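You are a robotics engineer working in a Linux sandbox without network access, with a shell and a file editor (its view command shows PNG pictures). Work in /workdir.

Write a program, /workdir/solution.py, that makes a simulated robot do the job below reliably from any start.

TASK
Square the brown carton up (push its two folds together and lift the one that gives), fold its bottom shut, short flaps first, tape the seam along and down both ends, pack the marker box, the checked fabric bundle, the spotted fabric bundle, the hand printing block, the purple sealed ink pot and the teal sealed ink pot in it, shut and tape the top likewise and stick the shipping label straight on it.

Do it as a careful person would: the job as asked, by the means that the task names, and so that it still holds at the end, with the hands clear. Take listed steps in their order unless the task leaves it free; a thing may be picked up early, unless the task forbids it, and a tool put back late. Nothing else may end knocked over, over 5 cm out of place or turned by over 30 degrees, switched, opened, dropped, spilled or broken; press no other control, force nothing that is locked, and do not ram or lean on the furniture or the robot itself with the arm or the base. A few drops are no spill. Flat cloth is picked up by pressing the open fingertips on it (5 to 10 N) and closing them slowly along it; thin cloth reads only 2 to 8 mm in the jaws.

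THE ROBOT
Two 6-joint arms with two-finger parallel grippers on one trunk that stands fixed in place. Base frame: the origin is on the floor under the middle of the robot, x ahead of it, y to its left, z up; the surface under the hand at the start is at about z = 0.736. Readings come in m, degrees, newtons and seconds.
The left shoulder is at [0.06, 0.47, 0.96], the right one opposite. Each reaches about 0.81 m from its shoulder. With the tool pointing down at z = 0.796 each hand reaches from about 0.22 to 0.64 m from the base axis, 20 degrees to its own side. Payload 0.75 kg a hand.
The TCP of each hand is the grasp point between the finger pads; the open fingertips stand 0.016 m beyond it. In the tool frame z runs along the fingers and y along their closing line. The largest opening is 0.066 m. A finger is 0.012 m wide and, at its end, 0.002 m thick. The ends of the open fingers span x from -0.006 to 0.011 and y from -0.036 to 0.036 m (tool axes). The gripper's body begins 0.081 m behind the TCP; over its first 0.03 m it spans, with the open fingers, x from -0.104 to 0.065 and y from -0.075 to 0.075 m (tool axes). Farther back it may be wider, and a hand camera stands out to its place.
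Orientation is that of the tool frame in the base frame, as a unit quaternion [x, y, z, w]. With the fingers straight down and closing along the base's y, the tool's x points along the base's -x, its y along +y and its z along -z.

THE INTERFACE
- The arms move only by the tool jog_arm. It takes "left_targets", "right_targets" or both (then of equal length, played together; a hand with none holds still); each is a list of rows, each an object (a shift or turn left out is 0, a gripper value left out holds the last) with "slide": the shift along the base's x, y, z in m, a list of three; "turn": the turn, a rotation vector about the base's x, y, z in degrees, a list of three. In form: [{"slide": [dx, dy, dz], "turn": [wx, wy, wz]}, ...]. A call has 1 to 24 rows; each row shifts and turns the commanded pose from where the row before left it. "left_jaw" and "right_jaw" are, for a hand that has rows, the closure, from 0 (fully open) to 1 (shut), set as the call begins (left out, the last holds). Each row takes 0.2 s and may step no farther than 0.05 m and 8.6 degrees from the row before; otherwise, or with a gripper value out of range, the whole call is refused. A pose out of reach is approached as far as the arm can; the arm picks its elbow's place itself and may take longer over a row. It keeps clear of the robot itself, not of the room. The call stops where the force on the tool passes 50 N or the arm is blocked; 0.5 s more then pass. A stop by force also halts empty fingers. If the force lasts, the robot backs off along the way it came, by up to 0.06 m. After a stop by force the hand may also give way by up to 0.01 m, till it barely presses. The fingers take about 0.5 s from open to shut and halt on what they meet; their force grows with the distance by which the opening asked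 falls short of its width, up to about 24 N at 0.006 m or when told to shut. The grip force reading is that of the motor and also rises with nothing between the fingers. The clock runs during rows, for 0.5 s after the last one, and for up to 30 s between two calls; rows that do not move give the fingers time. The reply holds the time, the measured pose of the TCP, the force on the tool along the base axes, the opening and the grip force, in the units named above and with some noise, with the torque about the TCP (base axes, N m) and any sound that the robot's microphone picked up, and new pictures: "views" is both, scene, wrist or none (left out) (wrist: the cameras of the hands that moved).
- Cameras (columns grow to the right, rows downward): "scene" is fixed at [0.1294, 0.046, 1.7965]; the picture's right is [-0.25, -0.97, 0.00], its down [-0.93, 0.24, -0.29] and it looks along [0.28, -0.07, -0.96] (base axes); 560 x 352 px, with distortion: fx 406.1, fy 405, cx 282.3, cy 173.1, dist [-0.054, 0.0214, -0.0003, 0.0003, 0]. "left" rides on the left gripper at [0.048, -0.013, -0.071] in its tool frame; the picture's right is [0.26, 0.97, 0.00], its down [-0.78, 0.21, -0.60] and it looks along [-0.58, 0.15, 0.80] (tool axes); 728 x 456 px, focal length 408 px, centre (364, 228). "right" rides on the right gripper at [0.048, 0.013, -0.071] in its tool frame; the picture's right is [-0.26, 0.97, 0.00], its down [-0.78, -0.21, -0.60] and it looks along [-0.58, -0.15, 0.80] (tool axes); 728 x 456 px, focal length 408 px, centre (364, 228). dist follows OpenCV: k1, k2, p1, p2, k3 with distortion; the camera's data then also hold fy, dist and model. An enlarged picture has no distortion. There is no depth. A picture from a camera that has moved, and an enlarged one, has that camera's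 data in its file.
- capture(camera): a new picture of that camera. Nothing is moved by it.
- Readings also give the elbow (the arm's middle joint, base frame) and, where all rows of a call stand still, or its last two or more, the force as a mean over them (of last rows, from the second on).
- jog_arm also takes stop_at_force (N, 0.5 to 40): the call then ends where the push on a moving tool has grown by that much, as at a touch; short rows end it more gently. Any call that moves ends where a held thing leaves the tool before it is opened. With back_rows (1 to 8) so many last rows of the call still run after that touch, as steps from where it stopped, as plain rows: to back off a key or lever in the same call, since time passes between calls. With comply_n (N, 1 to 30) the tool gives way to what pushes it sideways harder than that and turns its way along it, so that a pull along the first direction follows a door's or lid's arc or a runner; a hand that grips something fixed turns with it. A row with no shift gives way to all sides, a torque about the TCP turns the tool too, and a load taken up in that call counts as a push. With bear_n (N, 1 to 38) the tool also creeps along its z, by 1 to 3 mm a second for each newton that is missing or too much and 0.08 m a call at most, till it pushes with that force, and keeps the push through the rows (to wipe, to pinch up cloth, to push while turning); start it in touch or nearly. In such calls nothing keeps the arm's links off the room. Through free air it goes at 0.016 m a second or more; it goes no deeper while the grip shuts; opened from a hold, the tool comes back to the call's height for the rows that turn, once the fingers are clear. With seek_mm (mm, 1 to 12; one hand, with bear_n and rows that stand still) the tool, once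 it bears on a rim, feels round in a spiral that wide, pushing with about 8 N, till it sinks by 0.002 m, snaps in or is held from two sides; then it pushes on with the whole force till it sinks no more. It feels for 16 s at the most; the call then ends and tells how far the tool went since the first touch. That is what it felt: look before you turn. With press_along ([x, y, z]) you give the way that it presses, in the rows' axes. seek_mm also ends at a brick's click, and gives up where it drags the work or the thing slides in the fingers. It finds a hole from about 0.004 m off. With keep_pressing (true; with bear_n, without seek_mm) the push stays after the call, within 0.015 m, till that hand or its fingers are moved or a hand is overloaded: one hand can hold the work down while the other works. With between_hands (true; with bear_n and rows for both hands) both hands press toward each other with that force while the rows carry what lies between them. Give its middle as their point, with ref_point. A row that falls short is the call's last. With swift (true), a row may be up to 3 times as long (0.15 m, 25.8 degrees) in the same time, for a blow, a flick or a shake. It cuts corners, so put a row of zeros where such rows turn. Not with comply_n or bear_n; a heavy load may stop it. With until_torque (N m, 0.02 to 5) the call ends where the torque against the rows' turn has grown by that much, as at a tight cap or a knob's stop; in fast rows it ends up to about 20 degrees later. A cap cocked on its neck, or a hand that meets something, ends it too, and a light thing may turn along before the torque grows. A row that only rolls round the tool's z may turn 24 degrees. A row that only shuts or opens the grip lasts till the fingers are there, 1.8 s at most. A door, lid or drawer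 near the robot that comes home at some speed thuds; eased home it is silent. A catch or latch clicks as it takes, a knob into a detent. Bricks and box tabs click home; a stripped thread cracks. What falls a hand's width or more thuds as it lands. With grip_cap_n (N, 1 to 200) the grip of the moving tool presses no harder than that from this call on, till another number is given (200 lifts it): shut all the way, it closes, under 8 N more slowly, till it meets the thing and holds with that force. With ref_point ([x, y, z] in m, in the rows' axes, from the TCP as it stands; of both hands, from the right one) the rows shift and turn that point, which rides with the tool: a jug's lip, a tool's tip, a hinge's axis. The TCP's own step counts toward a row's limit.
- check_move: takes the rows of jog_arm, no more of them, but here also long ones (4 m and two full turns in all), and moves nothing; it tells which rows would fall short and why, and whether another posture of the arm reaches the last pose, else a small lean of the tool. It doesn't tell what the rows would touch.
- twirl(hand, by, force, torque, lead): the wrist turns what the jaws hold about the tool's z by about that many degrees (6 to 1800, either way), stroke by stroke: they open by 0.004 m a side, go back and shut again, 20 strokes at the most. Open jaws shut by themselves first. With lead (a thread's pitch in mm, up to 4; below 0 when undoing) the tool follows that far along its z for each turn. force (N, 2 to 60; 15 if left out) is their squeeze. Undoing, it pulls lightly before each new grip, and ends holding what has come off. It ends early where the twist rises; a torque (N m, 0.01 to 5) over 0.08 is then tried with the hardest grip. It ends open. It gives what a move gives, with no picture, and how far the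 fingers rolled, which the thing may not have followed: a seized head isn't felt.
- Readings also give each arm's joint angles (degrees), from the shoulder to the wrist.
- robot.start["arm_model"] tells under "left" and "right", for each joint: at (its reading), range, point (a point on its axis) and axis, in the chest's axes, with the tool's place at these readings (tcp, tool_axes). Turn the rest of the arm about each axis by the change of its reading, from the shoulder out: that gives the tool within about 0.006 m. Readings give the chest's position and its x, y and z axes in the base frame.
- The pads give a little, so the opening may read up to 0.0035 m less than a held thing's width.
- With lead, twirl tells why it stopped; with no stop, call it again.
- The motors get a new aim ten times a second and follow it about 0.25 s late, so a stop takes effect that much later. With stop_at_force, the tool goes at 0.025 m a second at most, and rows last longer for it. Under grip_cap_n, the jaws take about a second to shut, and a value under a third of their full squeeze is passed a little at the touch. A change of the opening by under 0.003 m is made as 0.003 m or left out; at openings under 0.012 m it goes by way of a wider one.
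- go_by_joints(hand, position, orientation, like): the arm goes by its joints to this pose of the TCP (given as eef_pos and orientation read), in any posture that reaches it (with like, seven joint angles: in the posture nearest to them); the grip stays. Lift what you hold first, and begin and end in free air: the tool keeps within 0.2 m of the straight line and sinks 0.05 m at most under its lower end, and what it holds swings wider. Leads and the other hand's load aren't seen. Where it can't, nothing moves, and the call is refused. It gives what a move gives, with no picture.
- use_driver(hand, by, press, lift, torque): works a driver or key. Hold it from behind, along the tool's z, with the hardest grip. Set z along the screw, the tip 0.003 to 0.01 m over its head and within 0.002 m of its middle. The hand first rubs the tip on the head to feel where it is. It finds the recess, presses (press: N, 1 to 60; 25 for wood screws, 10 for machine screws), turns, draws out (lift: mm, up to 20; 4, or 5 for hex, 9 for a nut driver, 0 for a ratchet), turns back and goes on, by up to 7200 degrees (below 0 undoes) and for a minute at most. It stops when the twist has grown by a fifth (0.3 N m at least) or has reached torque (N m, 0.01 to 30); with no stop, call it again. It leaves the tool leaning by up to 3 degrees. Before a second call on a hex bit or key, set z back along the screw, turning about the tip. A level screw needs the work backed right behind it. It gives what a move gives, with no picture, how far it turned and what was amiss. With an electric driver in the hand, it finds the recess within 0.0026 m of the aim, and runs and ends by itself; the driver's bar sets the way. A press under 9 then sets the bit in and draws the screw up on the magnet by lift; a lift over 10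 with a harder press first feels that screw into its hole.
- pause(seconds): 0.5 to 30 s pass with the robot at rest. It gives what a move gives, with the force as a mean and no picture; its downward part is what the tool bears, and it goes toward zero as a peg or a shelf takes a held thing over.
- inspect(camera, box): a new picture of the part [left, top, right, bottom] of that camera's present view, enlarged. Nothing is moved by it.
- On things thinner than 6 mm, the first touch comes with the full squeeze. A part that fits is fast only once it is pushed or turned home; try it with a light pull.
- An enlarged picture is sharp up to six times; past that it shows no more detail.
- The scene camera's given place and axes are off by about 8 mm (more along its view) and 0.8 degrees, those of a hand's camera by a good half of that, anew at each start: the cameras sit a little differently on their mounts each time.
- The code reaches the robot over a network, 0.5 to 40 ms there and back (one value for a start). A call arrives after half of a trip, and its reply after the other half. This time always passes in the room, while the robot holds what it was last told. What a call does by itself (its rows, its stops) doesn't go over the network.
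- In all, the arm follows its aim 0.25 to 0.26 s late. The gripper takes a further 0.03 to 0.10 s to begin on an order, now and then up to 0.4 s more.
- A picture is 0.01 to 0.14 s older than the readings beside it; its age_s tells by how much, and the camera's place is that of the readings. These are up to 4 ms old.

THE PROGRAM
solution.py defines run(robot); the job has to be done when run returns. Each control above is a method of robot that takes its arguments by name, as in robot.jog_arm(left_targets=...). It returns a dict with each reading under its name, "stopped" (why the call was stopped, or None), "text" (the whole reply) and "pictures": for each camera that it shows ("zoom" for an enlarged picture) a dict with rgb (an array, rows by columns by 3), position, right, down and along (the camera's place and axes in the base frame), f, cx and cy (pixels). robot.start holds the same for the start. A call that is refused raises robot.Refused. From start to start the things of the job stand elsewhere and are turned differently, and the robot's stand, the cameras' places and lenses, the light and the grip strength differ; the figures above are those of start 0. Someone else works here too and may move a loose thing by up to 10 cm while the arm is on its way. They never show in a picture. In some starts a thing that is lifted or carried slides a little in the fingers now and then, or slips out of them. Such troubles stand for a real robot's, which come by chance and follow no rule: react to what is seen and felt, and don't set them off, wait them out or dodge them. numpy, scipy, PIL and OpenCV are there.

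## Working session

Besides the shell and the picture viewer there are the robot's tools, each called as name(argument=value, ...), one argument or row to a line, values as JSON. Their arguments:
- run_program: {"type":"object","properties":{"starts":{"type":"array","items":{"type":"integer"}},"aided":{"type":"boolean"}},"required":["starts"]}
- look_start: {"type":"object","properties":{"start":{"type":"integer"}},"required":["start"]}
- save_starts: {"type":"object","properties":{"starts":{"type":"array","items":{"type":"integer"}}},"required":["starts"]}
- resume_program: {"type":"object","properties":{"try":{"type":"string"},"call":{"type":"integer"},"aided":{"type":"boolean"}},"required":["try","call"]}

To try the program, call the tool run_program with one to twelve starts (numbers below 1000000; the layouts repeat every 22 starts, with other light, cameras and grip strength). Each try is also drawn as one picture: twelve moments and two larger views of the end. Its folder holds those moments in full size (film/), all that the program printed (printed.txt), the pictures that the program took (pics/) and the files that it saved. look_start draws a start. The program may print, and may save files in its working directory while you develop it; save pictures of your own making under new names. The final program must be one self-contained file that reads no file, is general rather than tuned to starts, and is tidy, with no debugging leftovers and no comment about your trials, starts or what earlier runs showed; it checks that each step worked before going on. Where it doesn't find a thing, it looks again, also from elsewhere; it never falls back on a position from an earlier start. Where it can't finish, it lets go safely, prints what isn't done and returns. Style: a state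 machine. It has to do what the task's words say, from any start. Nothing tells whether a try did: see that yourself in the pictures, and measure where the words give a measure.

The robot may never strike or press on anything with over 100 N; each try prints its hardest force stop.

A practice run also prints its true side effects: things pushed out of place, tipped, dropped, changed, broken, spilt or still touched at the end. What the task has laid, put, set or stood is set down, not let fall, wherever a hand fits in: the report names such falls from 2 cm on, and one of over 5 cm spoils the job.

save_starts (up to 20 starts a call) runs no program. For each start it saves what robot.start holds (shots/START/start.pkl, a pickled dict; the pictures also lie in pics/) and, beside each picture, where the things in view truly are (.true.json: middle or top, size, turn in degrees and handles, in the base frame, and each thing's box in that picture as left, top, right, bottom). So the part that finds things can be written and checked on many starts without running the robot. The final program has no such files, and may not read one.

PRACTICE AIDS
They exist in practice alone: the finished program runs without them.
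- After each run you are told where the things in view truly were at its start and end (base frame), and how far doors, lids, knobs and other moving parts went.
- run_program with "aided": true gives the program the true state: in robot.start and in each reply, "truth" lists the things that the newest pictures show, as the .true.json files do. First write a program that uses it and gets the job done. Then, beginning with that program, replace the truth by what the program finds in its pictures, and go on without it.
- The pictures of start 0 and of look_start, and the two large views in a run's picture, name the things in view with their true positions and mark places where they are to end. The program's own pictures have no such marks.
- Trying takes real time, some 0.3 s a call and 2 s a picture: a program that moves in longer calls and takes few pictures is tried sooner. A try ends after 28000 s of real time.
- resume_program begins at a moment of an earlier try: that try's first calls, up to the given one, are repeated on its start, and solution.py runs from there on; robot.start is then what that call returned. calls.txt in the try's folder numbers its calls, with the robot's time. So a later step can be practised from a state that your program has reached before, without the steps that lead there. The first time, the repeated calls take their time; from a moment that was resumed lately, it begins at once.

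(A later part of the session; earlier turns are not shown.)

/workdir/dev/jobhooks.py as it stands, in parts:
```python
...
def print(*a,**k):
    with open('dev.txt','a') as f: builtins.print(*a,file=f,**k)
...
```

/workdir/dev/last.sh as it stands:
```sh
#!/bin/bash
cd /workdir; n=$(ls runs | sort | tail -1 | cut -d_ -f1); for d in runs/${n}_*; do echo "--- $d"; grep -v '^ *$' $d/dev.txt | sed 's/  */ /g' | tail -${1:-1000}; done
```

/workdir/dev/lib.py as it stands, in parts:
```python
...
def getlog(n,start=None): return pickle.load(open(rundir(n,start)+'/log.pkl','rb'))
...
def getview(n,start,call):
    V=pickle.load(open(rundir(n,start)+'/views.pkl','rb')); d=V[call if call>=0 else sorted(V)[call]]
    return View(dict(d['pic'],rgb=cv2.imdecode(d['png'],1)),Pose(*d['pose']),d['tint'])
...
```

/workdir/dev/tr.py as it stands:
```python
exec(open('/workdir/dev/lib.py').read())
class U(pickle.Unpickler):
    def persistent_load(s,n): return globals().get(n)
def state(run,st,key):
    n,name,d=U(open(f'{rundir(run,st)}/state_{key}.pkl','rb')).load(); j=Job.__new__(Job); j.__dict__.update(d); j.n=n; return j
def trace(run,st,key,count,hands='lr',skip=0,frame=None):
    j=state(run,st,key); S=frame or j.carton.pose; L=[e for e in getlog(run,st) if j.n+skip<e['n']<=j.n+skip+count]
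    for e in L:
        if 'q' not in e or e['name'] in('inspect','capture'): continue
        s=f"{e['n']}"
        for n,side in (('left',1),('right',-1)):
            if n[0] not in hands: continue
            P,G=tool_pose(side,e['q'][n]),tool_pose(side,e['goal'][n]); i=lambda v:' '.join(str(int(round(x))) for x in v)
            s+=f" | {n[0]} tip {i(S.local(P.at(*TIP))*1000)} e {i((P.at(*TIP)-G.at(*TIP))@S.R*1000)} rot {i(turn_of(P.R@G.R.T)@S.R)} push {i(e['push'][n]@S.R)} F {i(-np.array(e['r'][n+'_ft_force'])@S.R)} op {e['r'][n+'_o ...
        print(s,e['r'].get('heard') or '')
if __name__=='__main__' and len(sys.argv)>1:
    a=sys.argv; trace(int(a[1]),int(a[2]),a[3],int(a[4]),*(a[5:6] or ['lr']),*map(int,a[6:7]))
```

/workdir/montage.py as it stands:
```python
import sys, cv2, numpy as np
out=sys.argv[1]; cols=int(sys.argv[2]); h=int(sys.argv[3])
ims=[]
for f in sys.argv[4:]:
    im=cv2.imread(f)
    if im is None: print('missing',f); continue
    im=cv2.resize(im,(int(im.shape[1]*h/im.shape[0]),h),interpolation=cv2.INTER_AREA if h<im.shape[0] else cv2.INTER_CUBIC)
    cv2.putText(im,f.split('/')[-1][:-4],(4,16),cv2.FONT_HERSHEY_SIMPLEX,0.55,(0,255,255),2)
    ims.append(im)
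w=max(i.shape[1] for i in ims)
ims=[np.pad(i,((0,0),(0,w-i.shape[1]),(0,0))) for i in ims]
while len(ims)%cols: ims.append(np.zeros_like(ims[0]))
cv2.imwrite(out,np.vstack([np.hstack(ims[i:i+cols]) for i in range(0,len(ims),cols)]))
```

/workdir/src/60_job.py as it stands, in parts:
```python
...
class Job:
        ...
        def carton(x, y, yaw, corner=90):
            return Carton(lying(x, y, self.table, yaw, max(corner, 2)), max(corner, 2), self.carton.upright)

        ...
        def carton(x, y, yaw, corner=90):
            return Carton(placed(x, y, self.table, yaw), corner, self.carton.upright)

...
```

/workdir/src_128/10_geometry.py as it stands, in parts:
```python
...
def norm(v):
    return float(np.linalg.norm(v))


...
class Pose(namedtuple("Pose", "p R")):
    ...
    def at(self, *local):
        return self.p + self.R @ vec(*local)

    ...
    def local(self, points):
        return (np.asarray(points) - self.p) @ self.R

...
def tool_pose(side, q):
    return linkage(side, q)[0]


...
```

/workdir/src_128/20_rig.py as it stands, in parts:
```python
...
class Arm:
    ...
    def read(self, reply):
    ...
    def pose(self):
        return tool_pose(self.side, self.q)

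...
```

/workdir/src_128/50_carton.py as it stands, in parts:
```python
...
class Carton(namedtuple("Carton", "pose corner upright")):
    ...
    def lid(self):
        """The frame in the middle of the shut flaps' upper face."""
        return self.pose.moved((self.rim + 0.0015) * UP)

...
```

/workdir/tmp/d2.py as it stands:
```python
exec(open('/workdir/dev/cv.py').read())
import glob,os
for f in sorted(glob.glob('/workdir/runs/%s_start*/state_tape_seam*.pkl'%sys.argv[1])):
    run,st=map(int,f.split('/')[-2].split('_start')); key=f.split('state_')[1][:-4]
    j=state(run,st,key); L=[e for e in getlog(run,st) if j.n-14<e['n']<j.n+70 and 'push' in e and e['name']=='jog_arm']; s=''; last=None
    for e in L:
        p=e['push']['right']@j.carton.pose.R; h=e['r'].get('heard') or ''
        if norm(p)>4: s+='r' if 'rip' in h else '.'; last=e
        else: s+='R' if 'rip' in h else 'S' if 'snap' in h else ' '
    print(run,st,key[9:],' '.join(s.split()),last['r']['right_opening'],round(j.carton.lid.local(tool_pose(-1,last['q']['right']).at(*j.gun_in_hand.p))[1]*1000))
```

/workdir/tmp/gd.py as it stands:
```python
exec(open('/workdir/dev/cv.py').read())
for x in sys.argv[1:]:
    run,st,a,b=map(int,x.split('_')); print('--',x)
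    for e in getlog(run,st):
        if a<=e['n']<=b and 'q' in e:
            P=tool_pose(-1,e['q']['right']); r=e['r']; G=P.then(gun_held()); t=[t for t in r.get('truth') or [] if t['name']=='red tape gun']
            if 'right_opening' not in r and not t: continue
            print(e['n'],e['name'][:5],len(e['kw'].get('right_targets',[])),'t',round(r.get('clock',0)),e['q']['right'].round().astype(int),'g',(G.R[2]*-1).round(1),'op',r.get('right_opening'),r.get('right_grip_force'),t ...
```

```bash
cd /workdir && sed -n 29,92p runs/128_start15/dev.txt | grep -v "site off\|lid l\|card 0" | cut -c1-110; echo; sed -n 145,192p runs/128_start18/dev.txt | grep -v "site off\|lid l\|card 0" | cut -c1-110; for s in runs/128_start*; do echo -n "${s##*start}: "; grep -h contrast $s/dev.txt | sed 's/.*contrast //' | awk '{printf "%s ",$1}'; grep -h "gun err" $s/dev.txt | tr -s ' ' | sed 's/gun err//' | tr -d '\n'; echo; done
```

```text
== 198 take_gun t=292 k=0.68
    tape g scene [-3.  1.] 1 hand [-15.   1.] 1 sh 0.40
211 STOPPED stopped in row 5 (right hand): the held thing left the tool; the commanded pose is now the measure
take_gun: stopped in row 5 (right hand): the held thing left the tool; the commanded pose is now the measured 
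== 211 review_flaps t=309 k=0.68
== 221 take_gun1 t=322 k=0.68
    tape g scene [-4.  0.] 0 hand [-13.  -0.] 0 sh 0.39
== 236 tape_near_end t=343 k=0.68
   gun err [0. 1. 3.] 88
   near end rips 3 snaps 0 calls 10 [   4. -113.   -7.]
== 254 tape_seam t=365 k=0.68
   near half rips 6 snaps 0 calls 18 [ 1. 14. 21.]
   far half rips 4 snaps 0 calls 15 [ -0. 116.  15.]
== 300 tape_far_end t=417 k=0.68
   far end rips 0 snaps 0 calls 11 [  1.  85. -33.]
tape_far_end: the tape did not run onto the far end
       
== 313 review_flaps1 t=430 k=0.68
    cc [0.1 0.1 0.2]
== 354 steady_lid t=497 k=0.68
== 357 take_gun2 t=504 k=0.68
    tape g scene [-3.  0.] 1 hand [-12.  -0.] 1 sh 0.38
== 370 tape_near_end1 t=523 k=0.68
   gun err [22. -0.  3.] 89
   near end rips 4 snaps 0 calls 12 [   7. -102.   -3.]
== 390 tape_seam1 t=547 k=0.68
   near half rips 8 snaps 0 calls 13 [ -6. -88.   0.]
tape_seam: the tape gun is not held by its handle
== 403 review_flaps2 t=558 k=0.68
== 427 steady_lid1 t=599 k=0.68
== 430 take_gun3 t=607 k=0.68
    tape g scene [-3.  1.] 1 hand [-15.  -1.] 1 sh 0.37
== 445 tape_near_end2 t=627 k=0.68
   gun err [24.  0.  3.] 88
   near end rips 5 snaps 0 calls 12 [   3. -116.   -6.]
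== 465 tape_seam2 t=650 k=0.68
   near half rips 14 snaps 0 calls 16 [ -4. -87.   9.]
tape_seam: the tape gun is not held by its handle
== 481 review_flaps3 t=664 k=0.68
    cc [-0.4  0.1  0. ]
== 520 steady_lid2 t=727 k=0.68
== 523 take_gun4 t=734 k=0.68
    tape g scene [-3.  0.] 1 hand [-18.  -0.] 1 sh 0.39
take_gun: the tape gun has been moved
== 532 give_up t=744 k=0.68
       

== 735 put_gun_back1 t=1084 k=0.68
== 750 check_tape1 t=1117 k=0.68
      contrast 0.46 0.70
      contrast 0.01 0.36
      contrast 0.22 0.23
check_tape: the tape does not go down both ends
== 755 review_flaps t=1124 k=0.68
== 757 check_tape2 t=1126 k=0.68
      contrast 0.46 0.70
      contrast 0.01 0.38
      contrast 0.22 0.24
check_tape: the tape does not go down both ends
== 762 review_flaps1 t=1134 k=0.68
    cc [ 0.2 -0.   0.1]
== 781 steady_lid t=1158 k=0.68
== 784 take_gun2 t=1166 k=0.68
    tape g scene [-4. -2.] 1 hand [-6. -3.] 2 sh 0.80
== 799 tape_near_end2 t=1187 k=0.68
   gun err [14.  1.  5.] 88
   near end rips 4 snaps 1 calls 10 [   6. -113.   -6.]
== 816 tape_seam2 t=1208 k=0.68
   near half rips 15 snaps 1 calls 21 [ 8. 19. 30.]
   far half rips 9 snaps 0 calls 19 [  5. 110.  15.]
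== 868 tape_far_end2 t=1263 k=0.68
   far end rips 0 snaps 0 calls 16 [ -6.  84. -45.]
tape_far_end: the tape gun is not held by its handle
       
== 886 review_flaps2 t=1281 k=0.68
890 STOPPED stopped in row 15 (right hand): the held thing left the tool; the commanded pose is now the measur
890 NOTE heard: thud
review_flaps: stopped in row 15 (right hand): the held thing left the tool; the commanded pose is now the meas
== 890 review_flaps3 t=1296 k=0.68
== 905 steady_lid1 t=1321 k=0.68
== 908 take_gun3 t=1329 k=0.68
    tape g scene [-4. -3.] 1 hand [-7. -3.] 1 sh 0.78
920 STOPPED stopped in row 10 (right hand): the force on the tool passed its limit at 58 N (the readings are f
take_gun: stopped in row 10 (right hand): the force on the tool passed its limit at 58 N (the readings are fro
== 920 give_up t=1343 k=0.68
1: 0.11 0.82 0.15 0.01   [-5. -1. -3.] 89
12: 0.42 0.62 0.10 0.01 0.39 0.51 0.13   [ 1. 1. -7.] 82  [ 1. 3. -6.] 88
14: 0.74 0.91 0.13 0.00 0.69 0.72 0.15   [-1. -5. -2.] 82  [-1. -4. -2.] 82
15:   [0. 1. 3.] 88  [22. -0. 3.] 89  [24. 0. 3.] 88
16: 0.11 0.70 0.16 0.01 0.10 0.57 0.14   [ 2. 1. -0.] 88  [ 1. 1. -0.] 88
18: 0.52 0.84 0.13 0.01 0.46 0.01 0.22 0.46 0.01 0.22   [1. 0. 0.] 85  [ 1. 0. -0.] 85  [14. 1. 5.] 88
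2: 0.11 0.92 0.17 0.01 0.11 0.74 0.13   [ 4. -2. 6.] 82  [ 4. -1. 5.] 82
4: 0.26 0.77 0.13 0.00 0.24 0.65 0.18   [-5. 4. -0.] 87  [-4. 3. -0.] 88
5: 0.11 0.83 0.17 0.01 0.10 0.69 0.15   [-1. -1. -4.] 82  [-4. 1. -2.] 89
6: 0.11 0.88 0.14 0.01 0.10 0.65 0.16   [-4. 8. 1.] 89  [-3. 5. -2.] 83
8: 0.28 0.74 0.12 0.01 0.25 0.53 0.16   [ 3. 5. -2.] 82  [ 4. 4. -2.] 82
9: 0.23 0.64 0.11 0.01 0.18 0.54 0.16   [ 0. 4. -10.] 85  [ -1. 5. -10.] 83
```

```bash
cd /workdir && python3 tmp/gd.py 128_15_209_212 128_15_233_236 128_15_375_376 128_15_300_312| cut -c1-130; cat > tmp/v1.py <<'EOF'
exec(open('/workdir/dev/cv.py').read())
fs=[]
for x in sys.argv[3:]:
    run,st,n=map(int,x.split('_')); V=pickle.load(open(f'/workdir/runs/{run}_start{st}/views.pkl','rb')); n=min(k for k in V if k>=n)
    cv2.imwrite(f'/workdir/tmp/v_{st}_{n}.png',getview(run,st,n).rgb[:,:,::-1]); fs.append(f'/workdir/tmp/v_{st}_{n}.png')
import os; os.system(f'python3 /workdir/montage.py /workdir/tmp/m.png {sys.argv[1]} {sys.argv[2]} '+' '.join(fs))
EOF
python3 tmp/v1.py 3 320 128_18_753 128_15_313 128_15_206 128_15_374 128_1_700 128_12_326
```

```text
-- 128_15_209_212
209 jog_a 3 t 305 [ 18  27 144  22 -35  -4] g [ 0. -0. -1.] op 0.0218 21.3 [1 2 2] 6 1  
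210 jog_a 6 t 307 [ 18  16 145  30 -25 -15] g [ 0.  0. -1.] op 0.0218 21.5 [1 1 1] 4 3  
211 jog_a 16 t 309 [ 17   6 141  30 -25 -14] g [-0.2 -0.1 -1. ] op 0.0 16.7 [ -56  -41 -132] 0 12  row 5 (
212 jog_a 1 t 310 [ 17   5 141  30 -25 -15] g [-0.2 -0.1 -1. ] op 0.0 16.6 [ -55  -39 -132] 0 12  
-- 128_15_233_236
233 jog_a 10 t 336 [ 16  28 140  28 -33  -7] g [ 0. -0. -1.] op 0.0448 0.1 [-4  2  0] 0 1  
234 jog_a 3 t 337 [ 16  28 140  27 -33  -7] g [ 0. -0. -1.] op 0.0229 21.2 [-3  3  0] 0 1  
235 jog_a 6 t 339 [ 16  17 141  39 -23 -20] g [ 0.  0. -1.] op 0.0229 20.3 [-4  3  0] 2 2  
236 jog_a 16 t 343 [ 16 -15 128  38 -24 -20] g [-0.6 -0.3 -0.7] op 0.0229 20.6 [-4  4  3] 44 43  
-- 128_15_375_376
375 captu 0 t 0 [ 26  30  47  20  64 152] g [ 1.  0. -0.] op None None [4 0 1] 89 89  
376 inspe 0 t 0 [ 26  30  47  20  64 152] g [ 1.  0. -0.] op None None [4 0 1] 89 89  
-- 128_15_300_312
300 jog_a 2 t 417 [ 70  15  70 154 -54  17] g [ 1.  -0.2 -0. ] op 0.0226 20.7 [ 3  0 -4] 92 90  
301 jog_a 20 t 421 [ 92  38  53 117 -77  25] g [ 0.6 -0.8  0. ] op 0.0229 21.0 [ 2  0 -4] 92 90 rip 
302 jog_a 3 t 422 [ 93  41  52 115 -78  26] g [ 0.6 -0.8 -0. ] op 0.0229 21.5 [ 2  0 -4] 92 90  
303 jog_a 1 t 423 [ 93  42  52 114 -78  26] g [ 0.6 -0.8 -0. ] op 0.0229 21.4 [ 3  0 -4] 92 90  
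304 jog_a 1 t 424 [ 93  42  52 113 -78  26] g [ 0.6 -0.8  0. ] op 0.0229 20.6 [ 2  0 -4] 92 90  
305 jog_a 2 t 425 [ 90  41  54 112 -77  25] g [ 0.5 -0.8 -0. ] op 0.0229 21.0 [ 2  0 -4] 91 89  
306 jog_a 1 t 426 [ 90  41  55 113 -77  24] g [ 0.5 -0.8 -0. ] op 0.0229 21.2 [ 3  0 -3] 90 88  
307 jog_a 1 t 426 [ 89  41  55 112 -78  23] g [ 0.5 -0.9 -0. ] op 0.0229 21.4 [ 2  0 -3] 90 88  
308 jog_a 1 t 427 [ 89  41  55 112 -78  23] g [ 0.5 -0.9 -0. ] op 0.0229 21.2 [ 2  0 -4] 90 88  
309 jog_a 1 t 428 [ 89  41  55 112 -78  22] g [ 0.5 -0.9 -0.1] op 0.0229 20.3 [ 2  0 -3] 89 87  
310 jog_a 2 t 429 [ 89  41  56 112 -77  24] g [ 0.5 -0.9 -0. ] op 0.0229 21.1 [ 2  0 -3] 90 88  
311 jog_a 2 t 430 [ 89  42  57 112 -77  25] g [ 0.5 -0.9 -0. ] op 0.0229 20.9 [ 1  0 -3] 89 87  
312 jog_a 2 t 430 [ 89  42  58 111 -76  26] g [ 0.5 -0.9 -0. ] op 0.0229 21.3 [ 2  1 -3] 89 87  
```

View /workdir/tmp/m.png

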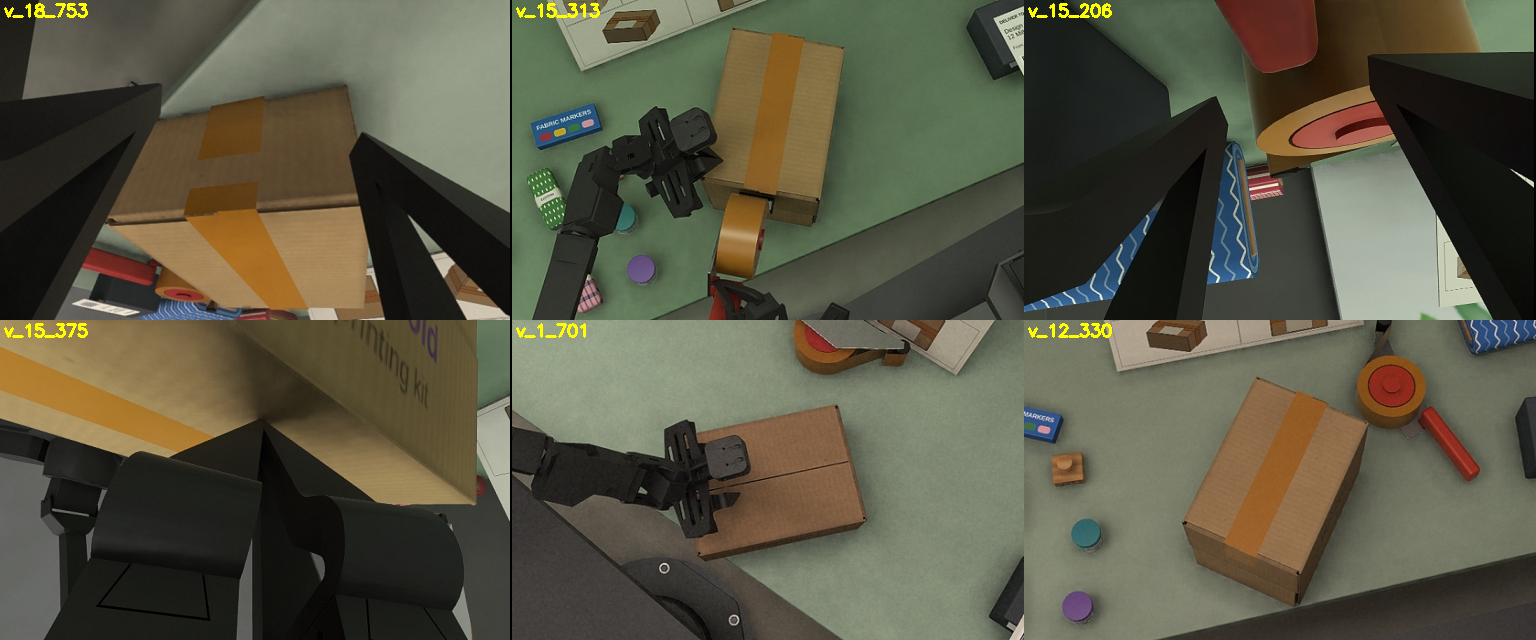

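```bash
cd /workdir && python3 tmp/d2.py 128 | awk '{print $2,$3,$4,$(NF-3),$(NF-2),$(NF-1),$NF}' | column -c 200; cat > tmp/g2.py <<'EOF'
exec(open('/workdir/dev/cv.py').read())
for x in sys.argv[1:]:
    run,st,k=x.split('_'); run,st=int(run),int(st); k=k.strip('0')
    j=state(run,st,'tape_far_end'+k); s=x+':'
    for e in getlog(run,st):
        if j.n-1<e['n']<=j.n+12 and e['name']=='jog_arm':
            p=j.carton.lid.local(tool_pose(-1,e['q']['right']).at(*j.gun_in_hand.p))*1000; c=[t for t in e['r'].get('truth') or [] if t['name']=='brown carton']
            if abs(p[1])<170 and p[2]<50: s+=f" {p[0]:.0f},{p[1]:.0f},{p[2]:.0f}/{norm(e['push']['right']):.0f}N/{e['r']['right_opening']*1e4-218:.0f}"+(f"/c{j.carton.lid.local(c[0]['centre'])[1]*1000:.0f}" if c else '')+(e['r'].get('heard') or '').upper()[:9]
    print(s)
EOF
python3 tmp/g2.py 128_18_0 128_18_1 128_15_0 128_16_1 128_5_1
```

```text
128_18_0: 4,113,17/6N/3/c3RIP 0,145,-3/0N/3/c3 0,149,-18/0N/3/c3 -2,145,-21/0N/3/c3 0,145,-18/0N/3/c3 2,146,-12/0N/3/c3 0,139,-15/5N/3/c-7RIP -0,138,-26/5N/3/c-8RIP -0,139,-34/5N/3/c-8 0,139,-40/5N/3/c-8RIP 2,140,-36/2N/3/c-8SNAP 2,149,32/0N/0/c-8
128_18_1: 3,113,14/6N/0/c0RIP -0,143,-5/0N/0/c0 -1,148,-19/0N/0/c0 -2,144,-20/0N/0/c0 -0,145,-16/0N/0/c0 1,128,-15/5N/9/c0RIP -0,127,-23/5N/11/c0 0,127,-30/5N/11/c0 -0,127,-40/5N/11/c0 0,128,-39/2N/11/c0 -1,148,29/0N/3/c0SNAP
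128_15_0: -0,116,15/6N/8/c3 -1,145,-0/0N/11/c3RIP -2,150,-15/0N/11/c2 1,147,-15/0N/11/c1 1,146,-14/0N/11/c-0 3,105,-13/5N/11/c-38 2,103,-11/6N/11/c-39 2,95,-7/7N/11/c-47 2,90,-6/8N/11/c-51 1,84,-4/9N/11/c-54 1,86,-15/9N/11/c-56 0,85,-25/9N/11/c-57 1,85,-33/9N/11/c-57
128_16_1: 2,114,12/6N/6/c-1RIP 1,145,-3/0N/6/c-1 1,149,-18/0N/6/c-1 1,146,-12/0N/6/c-1 1,144,-16/0N/6/c-1 -2,142,-20/5N/6/c-1RIP -1,142,-26/5N/6/c-1 -2,142,-34/5N/6/c-1RIP -2,142,-44/5N/6/c-1 -2,144,-44/2N/6/c-1RIP, SNAP 0,148,25/0N/6/c-1
128_5_1: -0,116,10/6N/10/c-1RIP -0,143,-3/0N/10/c-1 -1,147,-19/0N/10/c-1 0,144,-16/0N/10/c-1 -1,143,-20/5N/10/c-1RIP -2,144,-25/5N/10/c-1 -2,144,-35/5N/10/c-1RIP -2,144,-43/5N/10/c-1 -3,146,-42/2N/10/c-1RIP -1,148,25/0N/10/c-1SNAPbash: column: command not found
```

```bash
cd /workdir && cat > tmp/d3.py <<'EOF'
exec(open('/workdir/dev/cv.py').read())
import glob,os
for d in sorted(glob.glob('/workdir/runs/%s_start*'%sys.argv[1])):
  run,st=map(int,d.split('/')[-1].split('_start')); out=''; gf=0
  for f in sorted(glob.glob(d+'/state_tape_seam*.pkl'))[:2]:
    key=f.split('state_')[1][:-4]
    j=state(run,st,key); L=[e for e in getlog(run,st) if j.n-16<e['n']<j.n+75 and 'push' in e and e['name']=='jog_arm']; S={1:'',-1:''}; O={1:[],-1:[]}
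    for e in L:
        p=e['push']['right']@j.carton.pose.R; h=e['r'].get('heard') or ''
        if abs(p[1])>4: k=int(np.sign(p[1])); S[k]+='r' if 'rip' in h else '.'; O[k].append((e['r']['right_opening']*1e4-218,abs(p[1]))); gf=e['r']['right_grip_force']
    for k in (1,-1): out+=f" {S[k]:>7}/{max(O[k],default=(0,0))[0]:2.0f}"
    out+=' |'
  if out: print(run,f'{st:2d}','grip',round(gf),out)
EOF
python3 tmp/d3.py '1[12][048]'
```

```text
110  0 grip 24     r..r/ 5    r.r./ 6 |    r..r/ 6    rr../ 3 |
110 11 grip 33     r..r/ 2    rr../ 2 |    r..r/ 2    rr.r/ 2 |
110 17 grip 33     r..r/ 4    r..r/ 0 |    r..r/ 4    r.rr/ 8 |
110  4 grip 33     r.r./ 7    rr../ 7 |    rr.r/ 7    r.r./ 5 |
114 10 grip 33     r..r/ 1    r..r/ 1 |    r..r/ 1    r..r/ 1 |
114 13 grip 33     r.../ 8    r.r./ 8 |    .r../ 8    r.r./ 4 |
114 14 grip 33     r.r./ 0    r..r/ 0 |    r.r./ 0    rr.r/ 0 |
114 16 grip 33     rr.r/ 6    rr.r/ 6 |    r.r./ 2    r.../ 2 |
114 18 grip 25     ...r/11    rr.r/ 7 |
114 19 grip 33     r..r/10    r.r./10 |    r.r./ 0    rr../ 0 |
114  3 grip 26     .rrr/ 9    r.r./ 8 |    .r.r/ 9    r.r./ 9 |
114  7 grip 32     r..r/ 1    r..r/ 1 |    r..r/ 1    r..r/ 1 |
124 13 grip 32     r.../ 8    r.r./ 8 |
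128  1 grip 33     r.r./ 2    r.../-1 |
128 12 grip 33     r..r/ 4    r..r/ 2 |    r.r./ 8    r.r./ 6 |
128 14 grip 33     r..r/ 0    r..r/ 0 |    rr.r/ 0    rr../ 0 |
128 15 grip 21   ..rr.r/19 ......../11 | ......r.......r./30        / 0 |
128 16 grip 32     rr../ 6    rr../ 6 |    rr../ 6    r.r./ 6 |
128 18 grip 26    .r..r/13    rr.r/ 3 |    r.../ 9    r.../11 |
128  2 grip 33     rr.r/ 2    r..r/ 2 |    r..r/ 2    r..r/ 2 |
128  4 grip 33    .r..r/ 7    rr../ 7 |   .rr.r/ 7    r.r./ 5 |
128  5 grip 22     r..r/ 2    r..r/ 2 |    r..r/14    r.r./10 |
128  6 grip 33     r..r/ 8    r.r./ 7 |    r.r./ 1    r..r/ 1 |
128  8 grip 33     r..r/ 0    r.r./ 0 |    r.r./ 0    rr../ 0 |
128  9 grip 32     r..r/ 2    r..r/ 3 |    r..r/ 3    rr../ 2 |
```

```bash
cd /workdir; ls; wc -l src/*.py; ls runs 2>/dev/null | tail; ls dev tmp | head -100
```

```text
__pycache__
cal
dev
montage.py
pics
runs
shots
solution.py
src
src_081
src_097
src_103
src_106
src_110
src_114
src_128
src_old
start0
tmp
   225 src/10_geometry.py
   330 src/20_rig.py
   164 src/30_calibration.py
   125 src/40_sight.py
    87 src/45_things.py
   191 src/50_carton.py
  1145 src/60_job.py
  2267 total
128_start14
128_start15
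128_start16
128_start18
128_start2
128_start4
128_start5
128_start6
128_start8
128_start9
dev:
ana.py
arg.py
b0.py
b1.py
b2.py
b3.py
b4.py
b5.py
b6.py
b7.py
base.py
brief.py
c1.py
c2.py
col.py
cv.py
dry.py
dryall.py
e1.py
e2.py
e3.py
e4.py
e5.py
ed.py
explore.py
f0.py
f1.py
f2.py
f3.py
fine.py
fit.py
forces.py
from.sh
g1.py
g2.py
g3.py
gun.py
hooks.py
jobhooks.py
k1.py
l1.py
l2.py
last.sh
lay.py
lib.py
m1.py
mk.sh
moved.sh
p1.py
pick_poses.py
q1.py
q2.py
q3.py
q4.py
rl.py
s1.py
s2.py
s3.py
s4.py
s5.py
sfm.py
sheet.sh
slots.py
sq.py
sum.sh
sway.py
t.py
t0.py
t1.py
t2.py
t3.py
t4.py
t5.py
tf.py
tr.py
u1.py
u2.py
x.py
x1.py
x_ends.py
x_ramp.py
x_skew.py

tmp:
a.py
a16.png
a19.png
a7.png
b.py
c.py
d.py
d2.py
d3.py
e.py
e1.py
e110.py
e111.py
e112.py
e113.py
```

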